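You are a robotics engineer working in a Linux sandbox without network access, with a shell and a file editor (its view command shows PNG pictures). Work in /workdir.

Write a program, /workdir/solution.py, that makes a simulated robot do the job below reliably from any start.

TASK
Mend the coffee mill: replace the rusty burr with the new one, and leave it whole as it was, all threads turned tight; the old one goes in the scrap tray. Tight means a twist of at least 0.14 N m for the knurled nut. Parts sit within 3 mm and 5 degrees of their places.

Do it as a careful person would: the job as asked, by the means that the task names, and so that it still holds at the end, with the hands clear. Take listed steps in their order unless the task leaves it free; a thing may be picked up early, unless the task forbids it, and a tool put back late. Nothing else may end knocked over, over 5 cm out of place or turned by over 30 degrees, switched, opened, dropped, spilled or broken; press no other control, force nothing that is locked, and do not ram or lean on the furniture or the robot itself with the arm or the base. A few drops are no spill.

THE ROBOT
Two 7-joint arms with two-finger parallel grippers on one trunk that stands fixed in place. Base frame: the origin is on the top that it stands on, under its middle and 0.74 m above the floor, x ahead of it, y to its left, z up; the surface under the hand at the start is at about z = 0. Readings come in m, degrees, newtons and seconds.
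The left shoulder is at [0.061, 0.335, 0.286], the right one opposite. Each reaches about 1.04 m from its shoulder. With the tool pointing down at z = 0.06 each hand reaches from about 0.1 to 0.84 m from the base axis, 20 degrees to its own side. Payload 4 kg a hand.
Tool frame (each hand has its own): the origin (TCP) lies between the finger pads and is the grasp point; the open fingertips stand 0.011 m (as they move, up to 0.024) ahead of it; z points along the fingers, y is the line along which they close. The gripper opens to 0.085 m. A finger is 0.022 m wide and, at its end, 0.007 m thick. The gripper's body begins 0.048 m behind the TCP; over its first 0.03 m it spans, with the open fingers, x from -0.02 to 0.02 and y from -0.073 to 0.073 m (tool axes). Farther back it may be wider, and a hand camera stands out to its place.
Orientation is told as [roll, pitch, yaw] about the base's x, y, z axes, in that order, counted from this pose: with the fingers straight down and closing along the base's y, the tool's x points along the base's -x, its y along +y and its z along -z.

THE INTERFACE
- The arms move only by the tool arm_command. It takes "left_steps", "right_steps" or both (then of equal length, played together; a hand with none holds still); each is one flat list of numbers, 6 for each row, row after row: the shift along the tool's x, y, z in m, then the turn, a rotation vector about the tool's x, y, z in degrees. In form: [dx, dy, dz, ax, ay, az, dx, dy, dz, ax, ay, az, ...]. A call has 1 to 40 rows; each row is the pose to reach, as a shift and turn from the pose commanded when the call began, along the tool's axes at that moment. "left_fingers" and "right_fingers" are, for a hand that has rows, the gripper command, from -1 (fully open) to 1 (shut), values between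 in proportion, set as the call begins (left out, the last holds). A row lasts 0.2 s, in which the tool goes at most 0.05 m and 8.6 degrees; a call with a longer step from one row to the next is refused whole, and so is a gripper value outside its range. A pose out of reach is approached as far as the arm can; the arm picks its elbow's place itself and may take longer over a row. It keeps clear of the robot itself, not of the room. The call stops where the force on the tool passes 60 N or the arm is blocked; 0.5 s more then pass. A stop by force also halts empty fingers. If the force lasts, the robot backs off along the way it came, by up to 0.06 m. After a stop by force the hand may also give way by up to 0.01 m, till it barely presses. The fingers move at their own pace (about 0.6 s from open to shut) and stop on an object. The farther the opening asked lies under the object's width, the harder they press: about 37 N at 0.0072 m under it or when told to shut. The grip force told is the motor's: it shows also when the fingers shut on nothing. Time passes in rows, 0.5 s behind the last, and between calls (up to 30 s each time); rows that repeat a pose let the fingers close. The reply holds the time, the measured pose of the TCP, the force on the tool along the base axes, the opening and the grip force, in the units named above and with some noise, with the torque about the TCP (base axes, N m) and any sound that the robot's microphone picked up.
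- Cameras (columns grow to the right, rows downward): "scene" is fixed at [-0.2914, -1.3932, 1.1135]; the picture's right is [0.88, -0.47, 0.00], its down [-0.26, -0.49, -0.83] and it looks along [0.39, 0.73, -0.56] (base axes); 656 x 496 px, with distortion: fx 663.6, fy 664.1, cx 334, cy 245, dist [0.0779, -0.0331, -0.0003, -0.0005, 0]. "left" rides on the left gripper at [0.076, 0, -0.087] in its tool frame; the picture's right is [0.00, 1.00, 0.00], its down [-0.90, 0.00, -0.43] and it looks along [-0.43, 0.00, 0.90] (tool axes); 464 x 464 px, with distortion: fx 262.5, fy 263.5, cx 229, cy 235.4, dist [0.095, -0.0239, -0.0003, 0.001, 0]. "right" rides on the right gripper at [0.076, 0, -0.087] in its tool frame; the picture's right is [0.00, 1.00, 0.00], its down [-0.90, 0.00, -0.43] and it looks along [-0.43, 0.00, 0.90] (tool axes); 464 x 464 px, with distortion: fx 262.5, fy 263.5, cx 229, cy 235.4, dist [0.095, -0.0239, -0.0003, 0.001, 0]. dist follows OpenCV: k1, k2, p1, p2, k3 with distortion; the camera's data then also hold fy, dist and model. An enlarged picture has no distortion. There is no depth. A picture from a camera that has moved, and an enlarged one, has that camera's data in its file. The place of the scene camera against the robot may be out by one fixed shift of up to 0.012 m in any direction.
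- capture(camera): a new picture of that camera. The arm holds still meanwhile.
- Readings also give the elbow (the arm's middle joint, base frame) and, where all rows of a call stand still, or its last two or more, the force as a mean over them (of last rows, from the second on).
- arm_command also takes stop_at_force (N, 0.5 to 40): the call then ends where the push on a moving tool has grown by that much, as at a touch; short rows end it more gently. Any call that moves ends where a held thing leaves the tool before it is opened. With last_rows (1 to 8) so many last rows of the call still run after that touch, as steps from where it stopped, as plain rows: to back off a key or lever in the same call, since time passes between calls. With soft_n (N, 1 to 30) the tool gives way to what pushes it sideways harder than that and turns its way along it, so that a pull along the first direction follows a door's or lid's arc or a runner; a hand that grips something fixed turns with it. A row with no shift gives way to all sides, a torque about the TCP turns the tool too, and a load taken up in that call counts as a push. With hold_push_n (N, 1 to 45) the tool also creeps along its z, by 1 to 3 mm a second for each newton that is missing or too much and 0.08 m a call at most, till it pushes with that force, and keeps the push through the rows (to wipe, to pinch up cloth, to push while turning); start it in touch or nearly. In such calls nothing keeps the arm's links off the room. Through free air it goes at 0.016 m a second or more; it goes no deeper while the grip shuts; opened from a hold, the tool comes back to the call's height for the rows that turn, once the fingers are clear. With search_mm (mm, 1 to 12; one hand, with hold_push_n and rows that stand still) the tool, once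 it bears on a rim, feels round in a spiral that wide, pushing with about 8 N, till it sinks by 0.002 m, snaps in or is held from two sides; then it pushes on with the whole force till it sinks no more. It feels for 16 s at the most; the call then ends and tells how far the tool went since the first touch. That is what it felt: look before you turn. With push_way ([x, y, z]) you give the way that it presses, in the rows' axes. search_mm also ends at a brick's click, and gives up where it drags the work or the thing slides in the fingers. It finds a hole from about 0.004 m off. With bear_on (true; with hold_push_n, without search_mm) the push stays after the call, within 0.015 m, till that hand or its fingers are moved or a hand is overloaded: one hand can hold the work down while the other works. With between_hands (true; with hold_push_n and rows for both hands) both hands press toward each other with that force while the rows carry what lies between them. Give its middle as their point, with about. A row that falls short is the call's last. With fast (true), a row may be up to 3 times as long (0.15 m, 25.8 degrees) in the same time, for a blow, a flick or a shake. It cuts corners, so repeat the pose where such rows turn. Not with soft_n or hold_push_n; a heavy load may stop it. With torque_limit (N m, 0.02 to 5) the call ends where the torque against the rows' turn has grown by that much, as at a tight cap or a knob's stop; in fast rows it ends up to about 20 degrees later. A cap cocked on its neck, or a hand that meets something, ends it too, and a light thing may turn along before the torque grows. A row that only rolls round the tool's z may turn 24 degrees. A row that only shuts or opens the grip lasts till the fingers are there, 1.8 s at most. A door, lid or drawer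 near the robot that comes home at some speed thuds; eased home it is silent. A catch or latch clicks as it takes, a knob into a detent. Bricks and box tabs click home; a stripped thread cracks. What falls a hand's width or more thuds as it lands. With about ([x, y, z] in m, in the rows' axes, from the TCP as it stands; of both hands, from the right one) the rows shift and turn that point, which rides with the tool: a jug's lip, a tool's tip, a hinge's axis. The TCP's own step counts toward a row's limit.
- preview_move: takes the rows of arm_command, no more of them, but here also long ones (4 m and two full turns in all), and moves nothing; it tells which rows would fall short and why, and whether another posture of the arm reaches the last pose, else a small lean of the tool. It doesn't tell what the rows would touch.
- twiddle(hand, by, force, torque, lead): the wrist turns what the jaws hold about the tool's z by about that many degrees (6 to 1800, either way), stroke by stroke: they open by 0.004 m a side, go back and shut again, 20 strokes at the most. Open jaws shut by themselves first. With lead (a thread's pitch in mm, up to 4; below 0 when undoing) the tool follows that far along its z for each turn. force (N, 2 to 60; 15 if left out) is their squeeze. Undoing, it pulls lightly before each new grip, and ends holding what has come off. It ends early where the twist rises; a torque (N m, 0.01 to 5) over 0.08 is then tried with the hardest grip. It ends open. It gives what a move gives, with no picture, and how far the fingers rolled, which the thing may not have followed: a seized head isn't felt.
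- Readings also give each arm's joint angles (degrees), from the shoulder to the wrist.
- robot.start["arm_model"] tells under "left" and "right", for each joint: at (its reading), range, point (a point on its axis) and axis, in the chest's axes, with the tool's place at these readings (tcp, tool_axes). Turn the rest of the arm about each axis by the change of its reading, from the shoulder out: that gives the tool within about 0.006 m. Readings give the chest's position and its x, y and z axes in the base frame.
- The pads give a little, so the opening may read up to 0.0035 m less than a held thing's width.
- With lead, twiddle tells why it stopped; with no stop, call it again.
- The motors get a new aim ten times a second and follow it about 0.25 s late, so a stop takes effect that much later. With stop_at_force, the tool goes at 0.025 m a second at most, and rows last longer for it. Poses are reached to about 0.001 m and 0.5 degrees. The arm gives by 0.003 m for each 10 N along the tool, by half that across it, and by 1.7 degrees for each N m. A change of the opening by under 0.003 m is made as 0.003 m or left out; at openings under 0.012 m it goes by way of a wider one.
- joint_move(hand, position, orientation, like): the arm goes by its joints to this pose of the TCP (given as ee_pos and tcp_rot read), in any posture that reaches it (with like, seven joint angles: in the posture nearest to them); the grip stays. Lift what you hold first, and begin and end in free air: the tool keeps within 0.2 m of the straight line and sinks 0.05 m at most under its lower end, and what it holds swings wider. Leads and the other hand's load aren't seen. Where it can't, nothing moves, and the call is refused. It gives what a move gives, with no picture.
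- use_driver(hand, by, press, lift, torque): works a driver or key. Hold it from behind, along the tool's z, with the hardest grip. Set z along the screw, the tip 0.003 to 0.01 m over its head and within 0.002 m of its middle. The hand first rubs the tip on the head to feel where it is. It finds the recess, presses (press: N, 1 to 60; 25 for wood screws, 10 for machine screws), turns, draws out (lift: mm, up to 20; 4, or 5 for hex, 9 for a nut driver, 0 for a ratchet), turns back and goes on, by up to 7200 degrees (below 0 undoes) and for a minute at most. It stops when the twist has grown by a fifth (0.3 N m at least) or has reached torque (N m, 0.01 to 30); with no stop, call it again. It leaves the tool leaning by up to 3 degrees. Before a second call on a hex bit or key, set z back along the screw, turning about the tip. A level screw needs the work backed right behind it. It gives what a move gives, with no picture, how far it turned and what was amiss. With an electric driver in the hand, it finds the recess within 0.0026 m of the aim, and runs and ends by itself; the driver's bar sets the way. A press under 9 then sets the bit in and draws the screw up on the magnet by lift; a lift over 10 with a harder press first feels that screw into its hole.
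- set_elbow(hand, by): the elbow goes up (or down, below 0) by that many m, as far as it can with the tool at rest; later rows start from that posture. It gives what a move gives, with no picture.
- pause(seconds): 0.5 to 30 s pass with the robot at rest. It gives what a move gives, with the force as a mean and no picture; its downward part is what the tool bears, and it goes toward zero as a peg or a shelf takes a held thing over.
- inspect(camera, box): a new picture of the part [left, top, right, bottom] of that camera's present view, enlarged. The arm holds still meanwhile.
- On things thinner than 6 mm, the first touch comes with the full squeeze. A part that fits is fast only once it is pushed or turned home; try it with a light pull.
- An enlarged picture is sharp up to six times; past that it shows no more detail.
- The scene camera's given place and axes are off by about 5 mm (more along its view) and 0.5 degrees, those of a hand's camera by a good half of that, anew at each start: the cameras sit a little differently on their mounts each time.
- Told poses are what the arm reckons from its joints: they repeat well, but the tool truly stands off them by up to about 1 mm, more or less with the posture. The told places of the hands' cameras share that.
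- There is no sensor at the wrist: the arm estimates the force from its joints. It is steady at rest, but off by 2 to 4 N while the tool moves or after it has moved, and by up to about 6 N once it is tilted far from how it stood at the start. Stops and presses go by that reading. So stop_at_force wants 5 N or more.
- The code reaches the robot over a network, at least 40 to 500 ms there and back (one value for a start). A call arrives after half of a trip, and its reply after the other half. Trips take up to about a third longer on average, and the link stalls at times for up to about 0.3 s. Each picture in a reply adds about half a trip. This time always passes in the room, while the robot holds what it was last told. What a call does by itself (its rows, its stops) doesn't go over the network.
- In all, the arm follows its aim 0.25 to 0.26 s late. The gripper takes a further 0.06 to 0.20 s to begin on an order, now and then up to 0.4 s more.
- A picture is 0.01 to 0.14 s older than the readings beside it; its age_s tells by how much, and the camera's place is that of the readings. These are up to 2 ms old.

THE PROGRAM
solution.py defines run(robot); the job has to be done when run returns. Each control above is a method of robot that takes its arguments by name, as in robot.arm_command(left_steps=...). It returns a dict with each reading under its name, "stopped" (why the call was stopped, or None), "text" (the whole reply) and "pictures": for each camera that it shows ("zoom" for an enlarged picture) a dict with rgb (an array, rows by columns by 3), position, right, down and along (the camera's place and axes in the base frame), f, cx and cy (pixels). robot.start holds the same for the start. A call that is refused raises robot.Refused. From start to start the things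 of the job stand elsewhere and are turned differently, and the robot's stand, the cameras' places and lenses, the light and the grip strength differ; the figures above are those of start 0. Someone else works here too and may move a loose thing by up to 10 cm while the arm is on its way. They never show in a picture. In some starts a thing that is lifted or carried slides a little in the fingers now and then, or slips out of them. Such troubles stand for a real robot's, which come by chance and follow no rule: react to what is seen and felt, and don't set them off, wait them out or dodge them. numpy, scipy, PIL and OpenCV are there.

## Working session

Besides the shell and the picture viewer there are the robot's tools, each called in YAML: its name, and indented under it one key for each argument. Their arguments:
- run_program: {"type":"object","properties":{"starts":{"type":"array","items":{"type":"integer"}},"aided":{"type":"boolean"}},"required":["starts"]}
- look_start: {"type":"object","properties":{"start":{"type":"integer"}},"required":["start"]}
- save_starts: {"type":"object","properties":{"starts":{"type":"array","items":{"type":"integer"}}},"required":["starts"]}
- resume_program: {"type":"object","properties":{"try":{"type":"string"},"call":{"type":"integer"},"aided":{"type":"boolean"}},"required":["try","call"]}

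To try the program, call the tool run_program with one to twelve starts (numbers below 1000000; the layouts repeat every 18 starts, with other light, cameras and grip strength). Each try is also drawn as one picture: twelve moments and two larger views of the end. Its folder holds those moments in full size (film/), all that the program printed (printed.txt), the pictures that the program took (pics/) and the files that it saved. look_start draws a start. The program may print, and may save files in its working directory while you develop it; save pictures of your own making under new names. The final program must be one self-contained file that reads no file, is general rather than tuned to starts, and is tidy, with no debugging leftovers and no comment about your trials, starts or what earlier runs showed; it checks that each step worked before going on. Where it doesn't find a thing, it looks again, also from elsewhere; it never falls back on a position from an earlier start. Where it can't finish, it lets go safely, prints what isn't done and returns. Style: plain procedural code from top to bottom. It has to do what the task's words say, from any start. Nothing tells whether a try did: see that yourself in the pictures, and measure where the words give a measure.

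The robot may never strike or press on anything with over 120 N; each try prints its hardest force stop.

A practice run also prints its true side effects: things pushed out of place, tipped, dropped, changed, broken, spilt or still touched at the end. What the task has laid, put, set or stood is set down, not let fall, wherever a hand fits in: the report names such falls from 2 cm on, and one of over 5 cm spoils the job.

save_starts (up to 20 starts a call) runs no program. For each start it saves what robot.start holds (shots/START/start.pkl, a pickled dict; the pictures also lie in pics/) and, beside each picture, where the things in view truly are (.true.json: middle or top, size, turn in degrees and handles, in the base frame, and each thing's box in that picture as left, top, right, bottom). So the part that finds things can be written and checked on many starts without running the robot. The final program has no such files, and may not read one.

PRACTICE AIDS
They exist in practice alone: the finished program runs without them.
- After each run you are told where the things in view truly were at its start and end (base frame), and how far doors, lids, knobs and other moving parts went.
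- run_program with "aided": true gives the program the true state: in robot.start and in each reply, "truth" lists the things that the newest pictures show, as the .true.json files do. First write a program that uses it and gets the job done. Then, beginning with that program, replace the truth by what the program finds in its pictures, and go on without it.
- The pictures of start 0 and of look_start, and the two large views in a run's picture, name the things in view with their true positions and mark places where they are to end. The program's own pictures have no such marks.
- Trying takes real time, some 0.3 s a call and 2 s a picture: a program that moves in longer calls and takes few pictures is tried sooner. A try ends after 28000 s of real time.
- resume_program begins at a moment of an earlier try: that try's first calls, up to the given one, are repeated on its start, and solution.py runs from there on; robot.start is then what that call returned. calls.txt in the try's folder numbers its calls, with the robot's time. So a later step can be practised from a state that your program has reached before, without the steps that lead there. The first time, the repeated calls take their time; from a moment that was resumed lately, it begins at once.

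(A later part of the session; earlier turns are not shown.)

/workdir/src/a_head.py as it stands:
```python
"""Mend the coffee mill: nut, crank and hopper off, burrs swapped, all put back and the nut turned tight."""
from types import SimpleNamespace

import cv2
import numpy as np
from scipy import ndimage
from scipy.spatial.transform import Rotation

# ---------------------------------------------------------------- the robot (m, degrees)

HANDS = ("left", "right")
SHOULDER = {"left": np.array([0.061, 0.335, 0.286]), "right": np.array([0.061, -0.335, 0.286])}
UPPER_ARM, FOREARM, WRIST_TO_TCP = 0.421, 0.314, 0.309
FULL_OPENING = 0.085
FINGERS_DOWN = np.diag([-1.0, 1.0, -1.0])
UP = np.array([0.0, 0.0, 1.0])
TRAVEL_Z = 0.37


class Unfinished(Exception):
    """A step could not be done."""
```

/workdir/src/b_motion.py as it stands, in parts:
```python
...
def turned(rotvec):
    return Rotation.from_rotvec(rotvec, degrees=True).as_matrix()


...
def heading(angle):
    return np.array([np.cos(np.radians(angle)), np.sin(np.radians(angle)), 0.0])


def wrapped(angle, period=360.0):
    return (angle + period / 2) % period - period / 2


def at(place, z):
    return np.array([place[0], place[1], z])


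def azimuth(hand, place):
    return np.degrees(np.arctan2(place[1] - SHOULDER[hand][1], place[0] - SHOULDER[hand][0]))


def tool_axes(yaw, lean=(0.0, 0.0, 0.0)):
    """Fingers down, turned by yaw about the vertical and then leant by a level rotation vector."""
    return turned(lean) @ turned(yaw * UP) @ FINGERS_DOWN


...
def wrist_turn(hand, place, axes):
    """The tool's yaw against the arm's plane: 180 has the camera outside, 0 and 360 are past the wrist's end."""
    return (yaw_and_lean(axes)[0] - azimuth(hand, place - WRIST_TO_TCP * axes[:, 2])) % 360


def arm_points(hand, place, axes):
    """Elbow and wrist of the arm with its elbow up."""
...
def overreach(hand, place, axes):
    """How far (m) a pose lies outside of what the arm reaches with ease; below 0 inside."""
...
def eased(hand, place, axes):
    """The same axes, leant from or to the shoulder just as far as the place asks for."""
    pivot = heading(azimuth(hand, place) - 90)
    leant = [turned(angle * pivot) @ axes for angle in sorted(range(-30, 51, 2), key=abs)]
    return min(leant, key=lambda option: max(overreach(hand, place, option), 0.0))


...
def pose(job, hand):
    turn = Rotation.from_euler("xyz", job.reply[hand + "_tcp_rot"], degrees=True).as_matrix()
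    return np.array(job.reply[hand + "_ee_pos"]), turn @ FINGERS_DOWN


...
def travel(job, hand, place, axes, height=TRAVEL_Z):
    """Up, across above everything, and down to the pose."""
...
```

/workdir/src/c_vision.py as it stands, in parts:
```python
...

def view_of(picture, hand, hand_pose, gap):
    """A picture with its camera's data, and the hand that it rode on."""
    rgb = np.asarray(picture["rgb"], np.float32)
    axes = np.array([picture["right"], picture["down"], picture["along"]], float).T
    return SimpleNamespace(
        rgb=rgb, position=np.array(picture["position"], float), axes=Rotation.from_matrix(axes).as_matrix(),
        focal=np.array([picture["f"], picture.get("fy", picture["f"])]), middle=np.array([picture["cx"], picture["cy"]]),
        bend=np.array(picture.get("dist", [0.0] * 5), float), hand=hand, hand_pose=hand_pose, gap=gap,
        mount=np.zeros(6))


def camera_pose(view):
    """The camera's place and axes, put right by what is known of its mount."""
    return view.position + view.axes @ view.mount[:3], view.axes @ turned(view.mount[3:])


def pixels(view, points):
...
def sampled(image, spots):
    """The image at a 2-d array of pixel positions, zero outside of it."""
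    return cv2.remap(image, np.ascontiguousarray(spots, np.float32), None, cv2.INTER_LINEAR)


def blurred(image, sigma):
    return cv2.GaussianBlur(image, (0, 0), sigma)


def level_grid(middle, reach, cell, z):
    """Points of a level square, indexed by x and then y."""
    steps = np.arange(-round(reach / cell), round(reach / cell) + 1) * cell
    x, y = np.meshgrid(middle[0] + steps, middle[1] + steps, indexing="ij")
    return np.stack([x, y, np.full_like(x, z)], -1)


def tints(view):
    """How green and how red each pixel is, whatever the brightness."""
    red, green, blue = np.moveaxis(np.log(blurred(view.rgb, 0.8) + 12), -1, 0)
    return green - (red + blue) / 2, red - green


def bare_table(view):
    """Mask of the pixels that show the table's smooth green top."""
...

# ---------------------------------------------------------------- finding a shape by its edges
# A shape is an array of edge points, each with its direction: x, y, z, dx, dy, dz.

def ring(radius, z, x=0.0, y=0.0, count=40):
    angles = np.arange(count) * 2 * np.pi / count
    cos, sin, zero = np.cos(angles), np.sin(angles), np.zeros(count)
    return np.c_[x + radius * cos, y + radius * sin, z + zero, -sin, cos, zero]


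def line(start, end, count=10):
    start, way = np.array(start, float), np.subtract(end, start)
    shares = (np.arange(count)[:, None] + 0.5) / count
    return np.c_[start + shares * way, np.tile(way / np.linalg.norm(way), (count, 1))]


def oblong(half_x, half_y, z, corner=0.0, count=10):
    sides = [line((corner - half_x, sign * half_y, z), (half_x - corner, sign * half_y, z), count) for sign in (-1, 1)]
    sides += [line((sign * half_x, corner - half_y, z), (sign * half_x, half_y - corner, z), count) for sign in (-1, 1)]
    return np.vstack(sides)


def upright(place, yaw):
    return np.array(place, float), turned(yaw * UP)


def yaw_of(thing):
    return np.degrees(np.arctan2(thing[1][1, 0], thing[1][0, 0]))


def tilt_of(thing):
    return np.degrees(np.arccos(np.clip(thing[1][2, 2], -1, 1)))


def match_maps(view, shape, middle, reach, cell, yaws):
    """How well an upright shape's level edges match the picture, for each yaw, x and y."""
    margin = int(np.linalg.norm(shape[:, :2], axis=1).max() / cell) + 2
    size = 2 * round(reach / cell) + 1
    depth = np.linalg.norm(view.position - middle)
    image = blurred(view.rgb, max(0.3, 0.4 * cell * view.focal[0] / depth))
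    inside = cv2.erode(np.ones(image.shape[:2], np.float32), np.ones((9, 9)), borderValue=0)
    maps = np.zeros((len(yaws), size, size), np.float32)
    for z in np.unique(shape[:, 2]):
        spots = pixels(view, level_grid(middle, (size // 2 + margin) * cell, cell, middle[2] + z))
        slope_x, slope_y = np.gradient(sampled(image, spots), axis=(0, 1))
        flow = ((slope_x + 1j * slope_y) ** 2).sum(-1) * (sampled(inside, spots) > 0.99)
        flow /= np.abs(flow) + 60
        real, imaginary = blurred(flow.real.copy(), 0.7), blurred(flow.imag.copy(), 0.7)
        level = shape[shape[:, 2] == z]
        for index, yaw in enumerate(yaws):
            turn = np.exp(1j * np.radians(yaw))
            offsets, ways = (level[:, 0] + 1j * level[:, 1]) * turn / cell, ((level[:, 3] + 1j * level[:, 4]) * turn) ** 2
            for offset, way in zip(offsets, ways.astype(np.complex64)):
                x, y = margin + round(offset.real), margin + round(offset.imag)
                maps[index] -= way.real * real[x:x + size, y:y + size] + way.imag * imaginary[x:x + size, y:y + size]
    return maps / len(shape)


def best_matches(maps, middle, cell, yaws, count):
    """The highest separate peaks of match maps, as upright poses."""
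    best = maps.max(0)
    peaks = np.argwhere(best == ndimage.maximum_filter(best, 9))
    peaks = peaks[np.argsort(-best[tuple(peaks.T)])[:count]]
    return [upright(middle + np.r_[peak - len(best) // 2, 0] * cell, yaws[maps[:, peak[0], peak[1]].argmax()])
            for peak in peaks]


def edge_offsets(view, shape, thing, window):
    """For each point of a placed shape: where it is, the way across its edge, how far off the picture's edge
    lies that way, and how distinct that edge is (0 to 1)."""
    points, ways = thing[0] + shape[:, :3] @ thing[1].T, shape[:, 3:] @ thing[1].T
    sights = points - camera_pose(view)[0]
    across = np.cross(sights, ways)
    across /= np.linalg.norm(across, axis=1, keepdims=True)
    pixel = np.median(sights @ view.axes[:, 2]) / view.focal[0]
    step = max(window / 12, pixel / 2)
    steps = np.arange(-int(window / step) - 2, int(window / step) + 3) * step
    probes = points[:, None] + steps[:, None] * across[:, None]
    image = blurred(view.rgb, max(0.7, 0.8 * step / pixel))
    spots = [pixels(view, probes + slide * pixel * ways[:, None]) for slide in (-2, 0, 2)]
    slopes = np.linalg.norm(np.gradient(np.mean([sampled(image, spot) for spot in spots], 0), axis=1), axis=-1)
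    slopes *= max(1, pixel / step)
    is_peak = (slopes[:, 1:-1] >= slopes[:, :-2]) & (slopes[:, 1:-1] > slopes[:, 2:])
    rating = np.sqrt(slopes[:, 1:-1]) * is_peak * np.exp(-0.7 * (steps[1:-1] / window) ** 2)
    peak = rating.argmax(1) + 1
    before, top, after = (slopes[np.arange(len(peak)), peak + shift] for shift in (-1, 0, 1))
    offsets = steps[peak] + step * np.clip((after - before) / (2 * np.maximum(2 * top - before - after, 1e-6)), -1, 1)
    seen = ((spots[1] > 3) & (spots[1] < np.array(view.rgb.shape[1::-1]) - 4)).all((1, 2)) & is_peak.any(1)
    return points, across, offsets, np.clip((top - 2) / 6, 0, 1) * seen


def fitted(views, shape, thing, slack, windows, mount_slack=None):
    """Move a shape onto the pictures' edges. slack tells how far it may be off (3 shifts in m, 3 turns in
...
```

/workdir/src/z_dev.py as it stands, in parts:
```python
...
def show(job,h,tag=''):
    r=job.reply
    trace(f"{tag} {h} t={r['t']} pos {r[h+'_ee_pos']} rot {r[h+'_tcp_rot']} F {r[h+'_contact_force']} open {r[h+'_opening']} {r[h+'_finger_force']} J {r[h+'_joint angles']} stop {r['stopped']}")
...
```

View /workdir/my/fit.png

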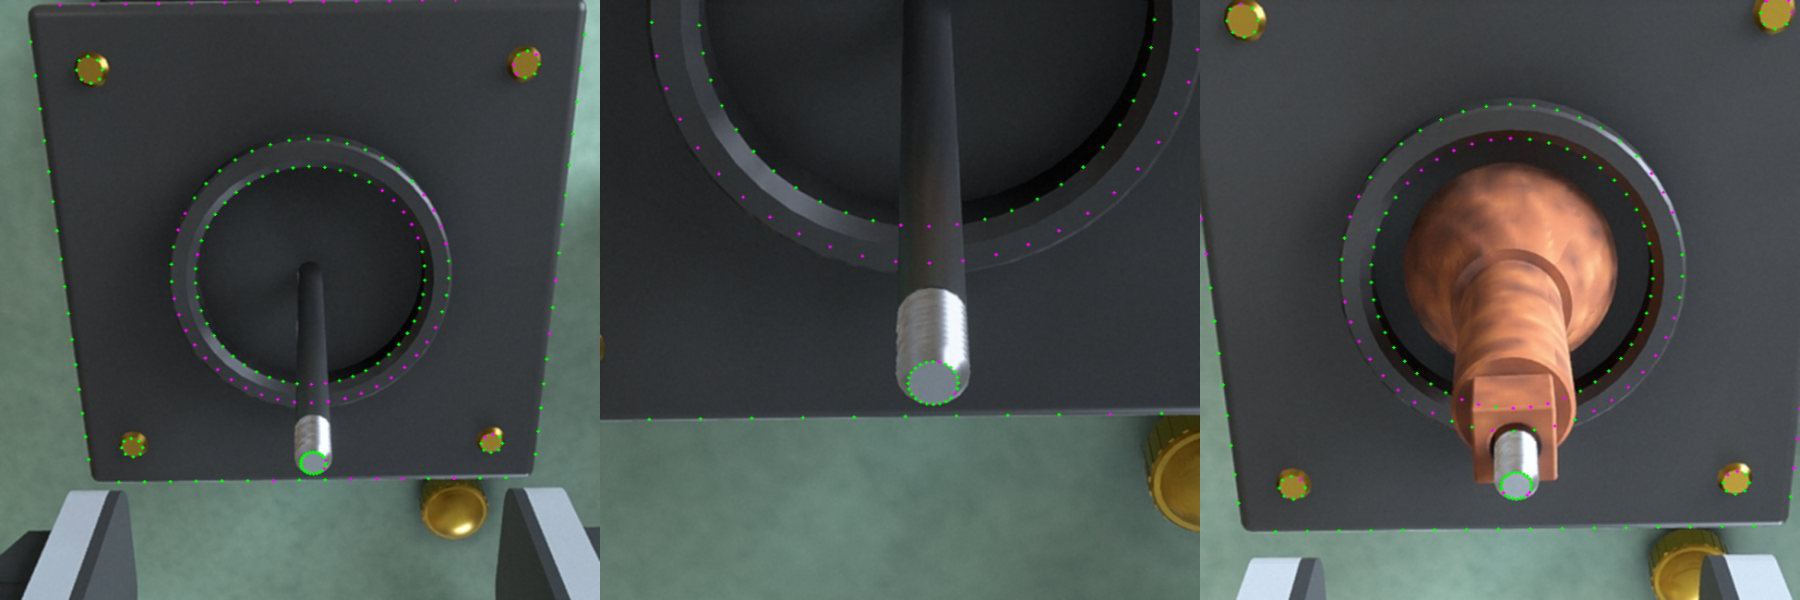

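```bash
cd /workdir && cp -r src my/src_v0 && python - <<'E'
import re
s=open('src/c_vision.py').read()
a=s.index('def view_of'); b=s.index('def camera_pose')
s=s[:a]+'''def view_of(picture, mount):
    """A picture with its camera's data; mount is the camera's own shift and turn from its told pose."""
    axes = np.array([picture["right"], picture["down"], picture["along"]], float).T
    return SimpleNamespace(
        rgb=np.asarray(picture["rgb"], np.float32), position=np.array(picture["position"], float),
        axes=Rotation.from_matrix(axes).as_matrix(), focal=np.array([picture["f"], picture.get("fy", picture["f"])]),
        middle=np.array([picture["cx"], picture["cy"]]) - 0.5, bend=np.array(picture.get("dist", [0.0] * 5), float),
        mount=mount)


def seen_from(frame, view):
    """The same view, told in another frame."""
    position, axes = joined(inverse(frame), (view.position, view.axes))
    return SimpleNamespace(**{**vars(view), "position": position, "axes": axes})


'''+s[b:]
a=s.index('# ---------------------------------------------------------------- finding a shape'); b=s.index('def match_maps')
s=s[:a]+'''# ---------------------------------------------------------------- finding a shape by its edges
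# A shape is an array of edge points: x, y, z, the edge's direction, and the side from which it shows.

ALWAYS, NEAR_SIDE, FAR_SIDE = 0, 1, -1


def ring(radius, z, count, shows=ALWAYS, x=0.0, y=0.0):
    angles = np.arange(count) * 2 * np.pi / count
    cos, sin, zero = np.cos(angles), np.sin(angles), np.zeros(count)
    return np.c_[x + radius * cos, y + radius * sin, z + zero, -sin, cos, zero, shows + zero]


def line(start, end, count, shows=ALWAYS):
    way = np.subtract(end, start)
    shares = 0.06 + 0.88 * (np.arange(count)[:, None] + 0.5) / count
    return np.c_[start + shares * way, np.tile(way / np.linalg.norm(way), (count, 1)), np.full(count, shows)]


def oblong(half_x, half_y, z, count, shows=ALWAYS):
    corners = [(half_x, half_y, z), (-half_x, half_y, z), (-half_x, -half_y, z), (half_x, -half_y, z)]
    return np.vstack([line(corners[index - 1], corners[index], count, shows) for index in range(4)])


def placed(shape, thing):
    return np.c_[thing[0] + shape[:, :3] @ thing[1].T, shape[:, 3:6] @ thing[1].T, shape[:, 6]]


'''+s[b:]
s=s.replace('''    points, ways = thing[0] + shape[:, :3] @ thing[1].T, shape[:, 3:] @ thing[1].T
    sights = points - camera_pose(view)[0]
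''','''    edges = placed(shape, thing)
    facing = np.sum(np.cross(edges[:, 3:6], thing[1][:, 2]) * (view.position - edges[:, :3]), axis=1)
    points, ways = np.hsplit(edges[edges[:, 6] * facing >= 0, :6], 2)
    sights = points - camera_pose(view)[0]
''')
s=s.replace('''def match_maps(view, shape, middle, reach, cell, yaws):
    """How well an upright shape's level edges match the picture, for each yaw, x and y."""
    margin = int(np.linalg.norm(shape[:, :2], axis=1).max() / cell) + 2
''','''def matches(view, shape, symmetry, middle, reach, cell, count):
    """The upright poses around a place at which a shape's edges match the picture best."""
    radius = np.linalg.norm(shape[:, :2], axis=1).max()
    yaws = np.arange(0, max(symmetry, 0.1), min(np.degrees(1.5 * cell / radius), 10))
    margin = int(radius / cell) + 2
''')
a=s.index('    return maps / len(shape)'); b=s.index('    best = maps.max(0)')
s=s[:a]+s[b:]
open('src/c_vision.py','w').write(s)
s=open('src/b_motion.py').read()
s=s.replace('''def azimuth(hand, place):''','''def upright(place, yaw):
    return np.array(place, float), turned(yaw * UP)


def yaw_of(thing):
    return np.degrees(np.arctan2(thing[1][1, 0], thing[1][0, 0]))


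def tilt_of(thing):
    return np.degrees(np.arccos(np.clip(thing[1][2, 2], -1, 1)))


def joined(frame, inner):
    """A pose told in a frame, as seen from outside of that frame. Poses are pairs of place and axes."""
    return frame[0] + frame[1] @ inner[0], frame[1] @ inner[1]


def inverse(frame):
    return -frame[1].T @ frame[0], frame[1].T


def spun(thing, angle):
    return joined(thing, upright(np.zeros(3), angle))


def raised(thing, height):
    return thing[0] + height * UP, thing[1]


def apart(place, other):
    return np.hypot(place[0] - other[0], place[1] - other[1])


def azimuth(hand, place):''')
open('src/b_motion.py','w').write(s)
E
cat > src/d_things.py <<'E'

# ---------------------------------------------------------------- the things
# A thing's frame stands in the middle of its foot. symmetry is the turn after which it looks the same (0: round).
# Of a part, seat and entry are the heights of its foot on the mill when home and where it begins to go on;
# grip is the TCP in its frame, leans are the tool's possible leans there, and width is what the fingers read.

LEVEL = [(0, 0, 0)]
SPINDLE_TOP = 0.206
SPINDLE = np.vstack([ring(0.002, SPINDLE_TOP, 24), ring(0.003, SPINDLE_TOP - 0.001, 24, FAR_SIDE)])
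SCREWS = np.vstack([ring(0.0029, 0.1157, 8, ALWAYS, x, y) for x in (-0.0496, 0.0496) for y in (-0.0496, 0.0496)])
BURR = SimpleNamespace(
    edges=np.vstack([ring(0.0035, 0.0803, 24), oblong(0.0059, 0.0059, 0.0803, 8), ring(0.0095, 0.0677, 20),
                     ring(0.0116, 0.0235, 20, NEAR_SIDE), ring(0.022, 0.0006, 40)]),
    symmetry=90, radius=0.022, height=0.082, seat=0.113, entry=SPINDLE_TOP,
    grip=(0, 0, 0.065), leans=[(0, pitch, 0) for pitch in range(-24, 33, 4)], width=0.0188)
KINDS = {
    "mill": SimpleNamespace(edges=np.vstack([oblong(0.0631, 0.0631, 0.112, 14), SCREWS]),
                            symmetry=90, radius=0.097, height=0.12),
    "tray": SimpleNamespace(edges=oblong(0.0617, 0.0541, 0.028, 14), symmetry=180, radius=0.08, height=0.028),
    "nut": SimpleNamespace(
        edges=np.vstack([ring(0.0119, 0.012, 24), ring(0.0141, 0.011, 40, FAR_SIDE), ring(0.0141, 0.0, 40, NEAR_SIDE)]),
        symmetry=0, radius=0.014, height=0.018, seat=0.196, entry=SPINDLE_TOP,
        grip=(0, 0, 0.026), leans=LEVEL, width=0.0278),
    "crank": SimpleNamespace(
        edges=np.vstack([oblong(0.0118, 0.0118, 0.0118, 8), oblong(0.0063, 0.0063, 0.0118, 6),
                         oblong(0.0118, 0.0118, 0.0, 6, NEAR_SIDE), line((0.012, 0.0084, 0.011), (0.07, 0.0084, 0.011), 16),
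                         line((0.012, -0.0084, 0.011), (0.07, -0.0084, 0.011), 16)]),
        symmetry=360, radius=0.1, height=0.04, seat=0.183, entry=0.1935,
        grip=(0, 0, 0.026), leans=LEVEL, width=0.024),
    "hopper": SimpleNamespace(
        edges=np.vstack([ring(0.0509, 0.061, 56), ring(0.0488, 0.0625, 24), ring(0.0237, 0.0275, 28)]),
        symmetry=0, radius=0.052, height=0.063, seat=0.113, entry=0.122,
        grip=(0, -0.0507, 0.0725), leans=[(11.5, 0, 0)], width=0.005),
    "rusty burr": BURR,
    "new burr": BURR,
}
TRAY_FLOOR = 0.004
THREAD_PITCH, THREAD_TURNS = 0.001, 6.2
TIGHT = 0.14


def shape_of(job, name):
    """A thing's edges; the mill's depend on what is on it."""
    if name != "mill":
        return KINDS[name].edges
    round_parts = [placed(KINDS[part].edges, upright(KINDS[part].seat * UP, 0))
                   for part in ("hopper", "nut") if part in job.mounted]
    return np.vstack([KINDS["mill"].edges] + round_parts + [SPINDLE] * ("nut" not in job.mounted))


def seat_of(job, name):
    """The pose that a part has on the whole mill."""
    return joined(job.things["mill"], upright(KINDS[name].seat * UP, job.crank_turn))


def note_pose(job, name, thing):
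    """Keep a thing's new pose; what is on the mill goes along with it."""
    if name == "mill":
        change = joined(thing, inverse(job.things["mill"]))
        job.things.update({part: joined(change, job.things[part]) for part in job.mounted})
    job.things[name] = thing
E
cat > src/e_room.py <<'E'

# ---------------------------------------------------------------- the room on the table

CHART_MIDDLE, CHART_REACH, CHART_CELL = np.array([0.35, 0.0, 0.0]), 0.8, 0.01
CHART_LEVELS = np.arange(0, 0.33, 0.02)
HAND_BALLS = np.array(                                           # x, y, z and radius, in the tool's frame
    [(0, side * y, z, radius) for side in (-1, 1)
     for y, z, radius in ((0.024, 0.012, 0.012), (0.03, -0.016, 0.018), (0.045, -0.055, 0.027))]
    + [(0.068, y, -0.1, 0.032) for y in (-0.025, 0.025)]
    + [(0, 0, z, 0.048) for z in (-0.1, -0.15, -0.2, -0.25)] + [(0, 0, -WRIST_TO_TCP, 0.065)])


def past_the_fingers(view):
    """Mask of the part of a plain picture that the open fingers leave free."""
    mask = np.zeros(view.rgb.shape[:2], np.float32)
    mask[3:275, 3:-3] = mask[275:430, 150:310] = 1
    return mask


def chart_clutter(job, views):
    """Where the table is bare, and how high things may stand elsewhere: table shows only through free air."""
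    masks = [bare_table(view) * past_the_fingers(view) for view in views]
    free = [np.max([sampled(mask, pixels(view, level_grid(CHART_MIDDLE, CHART_REACH, CHART_CELL, z)))
                    for view, mask in zip(views, masks)], 0) > 0.5 for z in CHART_LEVELS]
    job.bare = free[0]
    job.clutter = np.cumprod(~np.stack(free, -1), -1) > 0


def chart_gaps(job):
    """Take the job's own things out of the clutter, and work out the distance to the rest from every cell."""
    cells = level_grid(CHART_MIDDLE, CHART_REACH, CHART_CELL, 0)
    for name, top in (("mill", 0.24), ("new burr", 0.12), ("tray", 0.06)):
        near = np.linalg.norm(cells - job.things[name][0], axis=-1) < KINDS[name].radius + 0.025
        job.clutter[near & ~job.clutter[..., np.searchsorted(CHART_LEVELS, top + 0.01)]] = False
    solid = np.pad(job.clutter, ((0, 0), (0, 0), (0, 8)))
    job.gaps = ndimage.distance_transform_edt(~solid, sampling=(CHART_CELL, CHART_CELL, CHART_LEVELS[1]))


def chart_index(points):
    return (points - CHART_MIDDLE + (CHART_REACH, CHART_REACH, 0)) / (CHART_CELL, CHART_CELL, CHART_LEVELS[1])


def columns(job, ignored):
    """The job's things as upright cylinders: x, y, radius and top."""
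    found = []
    for name, thing in job.things.items():
        kind = KINDS[name]
        if name not in ignored:
            offset = 0.044 * (name == "crank")
            found.append((*(thing[0] + offset * thing[1][:, 0])[:2], kind.radius - offset, thing[0][2] + kind.height))
    return found


def clearance(job, hand, tool, ignored):
    """The least gap between the hand or forearm and anything around."""
    elbow, wrist = arm_points(hand, *tool)
    balls = np.vstack([tool[0] + HAND_BALLS[:, :3] @ tool[1].T, np.linspace(wrist, elbow, 5)[1:]])
    radii = np.r_[HAND_BALLS[:, 3], [0.05] * 4]
    robot = [(-0.02, 0, 0.045, 0.8)] + [(*SHOULDER[arm][:2], 0.06, 0.35 if arm == hand else 0.8) for arm in HANDS]
    x, y, radius, top = np.array(robot + columns(job, ignored)).T[:, :, None]
    gaps = np.hypot(np.maximum(np.hypot(balls[:, 0] - x, balls[:, 1] - y) - radius, 0), np.maximum(balls[:, 2] - top, 0))
    if job.gaps is not None:
        gaps = np.vstack([gaps, ndimage.map_coordinates(job.gaps, chart_index(balls).T, order=1, mode="nearest")])
    return (gaps - radii).min()


def ease(job, hand, tool, lift=0.0, ignored=()):
    """Rates a pose, and the way up from it, by the margin (m) that it leaves; EASY at best, below 0 it won't do."""
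    twist = abs(wrist_turn(hand, *tool) - 180)
    margin = min(-overreach(hand, *tool), -overreach(hand, *raised(tool, lift)), 0.001 * (145 - twist), EASY)
    if margin > -0.02:
        margin = min(margin, clearance(job, hand, tool, ignored))
    return margin - 2e-5 * twist


# ---------------------------------------------------------------- choosing hands, grips and places

SPINS = np.arange(0, 360, 10)


def clear_height(name, thing):
    """How far a part has to rise from where it is to be in free air."""
    return SPINDLE_TOP + 0.015 - thing[0][2] if thing[0][2] > 0.05 else 0.05


def ease_with(job, hand, name, thing, grip):
    """Rates holding a part at a pose, on the mill, in the tray or on the table."""
    ignored = {name} | {other for other, where in job.things.items() if apart(where[0], thing[0]) < 0.03}
    return ease(job, hand, joined(thing, grip), clear_height(name, thing), ignored)


def best_grip(job, name, target=None, symmetry=0):
    """The hand, and its pose in the part's frame, that suit both where the part is and where it goes;
    it may end turned from the target by any multiple of symmetry."""
    kind, options = KINDS[name], []
    for hand in HANDS:
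        for lean in kind.leans:
            grips = [joined(upright(np.zeros(3), spin), (np.array(kind.grip), tool_axes(0, lean))) for spin in SPINS]
            there = np.array([ease_with(job, hand, name, target, grip) if target else EASY for grip in grips])
            for spin, grip in zip(SPINS, grips):
                if name != "crank" or spin % 180 == 0:
                    both = (ease_with(job, hand, name, job.things[name], grip),
                            there[(SPINS - spin) % max(symmetry, 1) == 0].max())
                    rating = min(both) + 0.1 * max(both) - 3e-4 * abs(lean[1]) - 0.012 * (hand != job.hand)
                    options.append((rating, min(both), hand, grip))
    _, margin, hand, grip = max(options, key=lambda option: option[0])
    if margin < -0.015:
        raise Unfinished(f"no hand can get at the {name}")
    return hand, grip


def best_turn(job, target, symmetry):
    """Of the target's turns by multiples of symmetry, the easiest for the held part."""
    turns = [spun(target, spin) for spin in SPINS[SPINS % max(symmetry, 1) == 0]]
    return max(turns, key=lambda thing: ease_with(job, job.hand, job.held, thing, job.grip))


def parking_place(job):
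    """A pose on the bare table, near the mill and away from all else, at which to set the held part down."""
    kind = KINDS[job.held]
    offset = 0.044 * (job.held == "crank")
    cells = level_grid(CHART_MIDDLE, CHART_REACH, CHART_CELL, 0)
    room = ndimage.distance_transform_edt(job.bare, sampling=CHART_CELL)
    for x, y, radius, _ in columns(job, {job.held}):
        room = np.minimum(room, np.hypot(cells[..., 0] - x, cells[..., 1] - y) - radius - 0.015)
    spare = (room - kind.radius + offset)[::2, ::2].ravel()
    spots = cells[::2, ::2].reshape(-1, 3)
    reach = np.linalg.norm((spots - SHOULDER[job.hand])[:, :2], axis=1)
    cost = 0.2 * np.linalg.norm(spots - job.things["mill"][0], axis=1) - np.minimum(spare, 0.05)
    options = []
    for index in [index for index in np.argsort(cost) if spare[index] > 0.015 and 0.27 < reach[index] < 0.7][:120]:
        for spin in SPINS[::2]:
            thing = upright(spots[index] - offset * heading(spin), spin)
            options.append((ease_with(job, job.hand, job.held, thing, job.grip), cost[index], thing))
    options = [option for option in options if option[0] > 0]
    if not options:
        raise Unfinished(f"there is no free place for the {job.held}")
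    return max(options, key=lambda option: 3 * option[0] - option[1])[2]


def viewpoints(job, hand, place):
    """Poses from which the hand's camera looks down on a place from different sides, the best first."""
    tools = []
    for turn in (180, 90, 270):
        yaw = azimuth(hand, place) + turn
        spot = at(place, LOOK_Z) + 0.045 * heading(yaw)
        spot -= max(apart(spot, SHOULDER[hand]) - 0.85, 0) * heading(azimuth(hand, spot))
        tools.append((spot, eased(hand, spot, tool_axes(yaw))))
    return [tool for tool in tools if ease(job, hand, tool) > -0.01]
E
sed -i 's/^TRAVEL_Z = 0.37/TRAVEL_Z, LOOK_Z = 0.38, 0.34\nEASY = 0.03/' src/a_head.py
cat > src/f_look.py <<'E'

# ---------------------------------------------------------------- looking

SURVEY = ((30, 0.33, 0.50, 10), (18, 0.60, 0.48, 35), (-25, 0.55, 0.48, 30), (-75, 0.42, 0.48, 20))
ON_THE_LEVEL = (0.02, 0.02, 1e-4, 0.02, 0.02, 10)
FOUND, SURE = 0.3, 0.45


def survey_pose(hand, bearing, reach, z, lean):
    """The bearing is told for the right arm, from its shoulder; the left arm mirrors it."""
    bearing *= 1 if hand == "right" else -1
    return at(SHOULDER[hand] + reach * heading(bearing), z), tool_axes(bearing + 180, lean * heading(bearing - 90))


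def snapshot(job, hand):
    return view_of(job.robot.capture(camera=hand)["pictures"][hand], job.eyes[hand].mount)


def close_up(job, hand, shape, thing, margin):
    """An enlarged picture of a shape at a pose, and of a margin (m) around it."""
    eye, tool = job.eyes[hand], pose(job, hand)
    points = placed(shape, joined(inverse(tool), thing))[:, :3]
    spots, size = pixels(eye, points), len(eye.rgb) - 1
    low, high = np.clip(spots.min(0), 0, size), np.clip(spots.max(0), 0, size)
    half = (high - low).max() / 2 + margin * eye.focal[0] / np.linalg.norm(points.mean(0) - eye.position)
    half = int(np.clip(half, size / 11, size / 2))
    x, y = (int(value) for value in np.clip((low + high) / 2, half, size - half))
    return view_of(job.robot.inspect(camera=hand, box=[x - half, y - half, x + half, y + half])["pictures"]["zoom"], eye.mount)


def closer_look(job, hand, name, guess):
    """The pose of a thing that stands within a centimetre of a guess, and the share of its edges that show."""
    shape, symmetry = shape_of(job, name), KINDS[name].symmetry
    view = close_up(job, hand, shape, guess, 0.012)
    starts = matches(view, shape, symmetry, guess[0], 0.01, 0.0008, 2)
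    thing, share = max((fitted([view], shape, start, ON_THE_LEVEL, (0.002, 0.001)) for start in starts),
                       key=lambda fit: fit[1])
    former = yaw_of(job.things.get(name, guess))
    return upright(at(thing[0], guess[0][2]), former + (wrapped(yaw_of(thing) - former, symmetry) if symmetry else 0)), share


def sight(job, hand, name):
    """Look for a thing from where the hand is: first at its last known place, then all around that."""
    last = job.things[name]
    thing, share = closer_look(job, hand, name, last)
    if share < SURE and name not in job.mounted:
        for guess in matches(snapshot(job, hand), shape_of(job, name), KINDS[name].symmetry, last[0], 0.14, 0.002, 4):
            if share < SURE:
                thing, share = max((thing, share), closer_look(job, hand, name, guess), key=lambda fit: fit[1])
    if share > FOUND:
        note_pose(job, name, thing)
    return share > FOUND


def find(job, name):
    """See a thing with the hand at work, from other sides if need be. Returns whether it stood where it was thought to."""
    hand, before = job.hand, job.things[name]
    steady = name not in job.mounted or find(job, "mill")
    if not sight(job, hand, name):
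        steady = False
        for tool in viewpoints(job, hand, job.things[name][0]):
            travel(job, hand, *tool, height=LOOK_Z)
            if sight(job, hand, name):
                break
        else:
            raise Unfinished(f"the {name} is not to be seen")
    after = job.things[name]
    return steady and apart(before[0], after[0]) < 0.012 and abs(wrapped(yaw_of(after) - yaw_of(before))) < 12


def height_of(job, name, guess):
    """The height of the foot of a thing that stands on the mill's axis."""
    shape = KINDS[name].edges
    view = close_up(job, job.hand, shape, guess, 0.012)
    fits = [fitted([view], shape, raised(guess, shift), (5e-5, 5e-5, 0.02, 0.02, 0.02, 1), (0.002, 0.001))
            for shift in (-0.008, -0.004, 0, 0.004, 0.008)]
    return max(fits, key=lambda fit: fit[1])[0][0][2]


def calibrate(job, hand):
    """Fit the mill's pose together with the camera's mount to views from several sides. Returns whether that worked."""
    shape, views = shape_of(job, "mill"), []
    tools = viewpoints(job, hand, job.things["mill"][0])
    for tool in tools:
        travel(job, hand, *tool, height=LOOK_Z if views else TRAVEL_Z)
        views.append(snapshot(job, hand))
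        if len(views) == 1:
            mill = matches(views[0], shape, 90, job.things["mill"][0], 0.14, 0.003, 1)[0]
        views.append(close_up(job, hand, shape, mill, 0.008))
    if not views:
        return False
    mill, share = fitted(views, shape, mill, ON_THE_LEVEL, (0.008, 0.004, 0.002, 0.001), [0.003] * 3 + [0.4] * 3)
    former = yaw_of(job.things["mill"])
    if share > FOUND:
        note_pose(job, "mill", upright(at(mill[0], 0), former + wrapped(yaw_of(mill) - former, 90)))
    if share > SURE:
        job.eyes[hand].mount = views[0].mount
        job.calibrated.add(hand)
    return share > SURE


def take_turn(job, hand):
    """Make this the hand at work: the other one goes aside, and this one's camera gets calibrated."""
    if job.hand not in (None, hand):
        travel(job, job.hand, *survey_pose(job.hand, *SURVEY[-1]))
    job.hand = hand
    for _ in range(2):
        if hand not in job.calibrated:
            calibrate(job, hand)


def nearer_hand(job, place):
    """The hand at work if it can look at a place, else the one that has it most at arm's length."""
    return min(HANDS, key=lambda hand: abs(apart(place, SHOULDER[hand]) - 0.48) - 0.2 * (hand == job.hand))


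def likely_places(views, name):
    """Where the mill (brass amid copper), the tray (red) or the new burr (thin, standing alone) may be, best first."""
    cell, scores = 0.005, []
    cells = level_grid(CHART_MIDDLE, CHART_REACH, cell, 0)
    distance = np.hypot(*np.mgrid[-23:24, -23:24]) * cell

    def seen(view, mask, z, shift=0.0):
        return sampled(mask * past_the_fingers(view), pixels(view, cells + z * UP + shift))

    def spread(chart, inner, outer):
        band = ((distance >= inner) & (distance <= outer)).astype(np.float32)
        return cv2.filter2D(chart, -1, band / band.sum())

    for view in views:
        bare, (greenness, redness) = bare_table(view), tints(view)
        red = np.clip(4 * redness - 1, 0, 1)
        if name == "mill":
            brass = np.clip((2 * greenness + redness - 0.35) / 0.3, 0, 1) * ((redness > -0.05) & (redness < 0.42))
            scores.append(spread(seen(view, red, 0.172), 0.02, 0.046) * spread(seen(view, brass, 0.207), 0, 0.012))
        elif name == "tray":
            scores.append(spread(seen(view, red, 0.028), 0, 0.05) * spread(seen(view, bare, 0.02), 0.085, 0.11))
        else:
            away = cells - at(view.position, 0)
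            away /= np.linalg.norm(away, axis=-1, keepdims=True) + 1e-9
            around = [(z, sign * gap * np.cross(away, UP)) for z, gap in ((0, 0.04), (0.04, 0.036), (0.08, 0.028))
                      for sign in (-1, 1)] + [(0.085, 0.026 * away), (0, -0.04 * away)]
            scores.append(np.mean([seen(view, 1 - bare, z) for z in (0.01, 0.03, 0.05, 0.07)], 0)
                          * np.mean([seen(view, bare, z, shift) for z, shift in around], 0) ** 2)
    score = blurred(np.sort(scores, 0)[-3:].mean(0), 1.0)
    peaks = (score == ndimage.maximum_filter(score, 15)) & (score > 0.005)
    places = cells[peaks][np.argsort(-score[peaks])]
    return [place for place in places if min(apart(place, SHOULDER[hand]) for hand in HANDS) < 0.92]


def survey(job, sway):
    """Pictures of the whole table from both hands, which end aside."""
    views = [snapshot(job, hand) for hand in HANDS]
    for bearing, reach, z, lean in SURVEY:
        for hand in HANDS:
            travel(job, hand, *survey_pose(hand, bearing + sway, reach, z, lean))
            views.append(snapshot(job, hand))
    job.hand = None
    return views


def identify(job, name, place):
    """Go and see whether a thing is at a likely place."""
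    job.things[name] = upright(place, 0)
    take_turn(job, nearer_hand(job, place))
    if name == "mill":
        seen = job.hand in job.calibrated
    else:
        tools = viewpoints(job, job.hand, place)
        if tools:
            travel(job, job.hand, *tools[0])
        seen = bool(tools) and sight(job, job.hand, name)
    if not seen:
        del job.things[name]
    return seen


def find_things(job):
    """Find the mill, the new burr and the tray, and chart what else stands on the table."""
    for sway in (0, -12):
        views = survey(job, sway)
        chart_clutter(job, views)
        for name, tries in (("mill", 3), ("new burr", 10), ("tray", 5)):
            if name not in job.things and not any(identify(job, name, place) for place in likely_places(views, name)[:tries]):
                break
            if name == "mill":
                note_parts(job)
        else:
            return chart_gaps(job)
    raise Unfinished(f"the {name} was not found")


def note_parts(job):
    """See which way the crank points, and keep the poses of the parts on the mill."""
    mill, arm = job.things["mill"], KINDS["crank"].edges[-32:]
    crank = matches(snapshot(job, job.hand), arm, 360, at(mill[0], KINDS["crank"].seat), 0, 0.0015, 1)[0]
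    job.crank_turn = yaw_of(crank) - yaw_of(mill)
    job.things.update({name: seat_of(job, name) for name in job.mounted})
E
grep -n "mounted" src/f_look.py | head -3
```

```text
46:    if share < SURE and name not in job.mounted:
58:    steady = name not in job.mounted or find(job, "mill")
198:    job.things.update({name: seat_of(job, name) for name in job.mounted})
```

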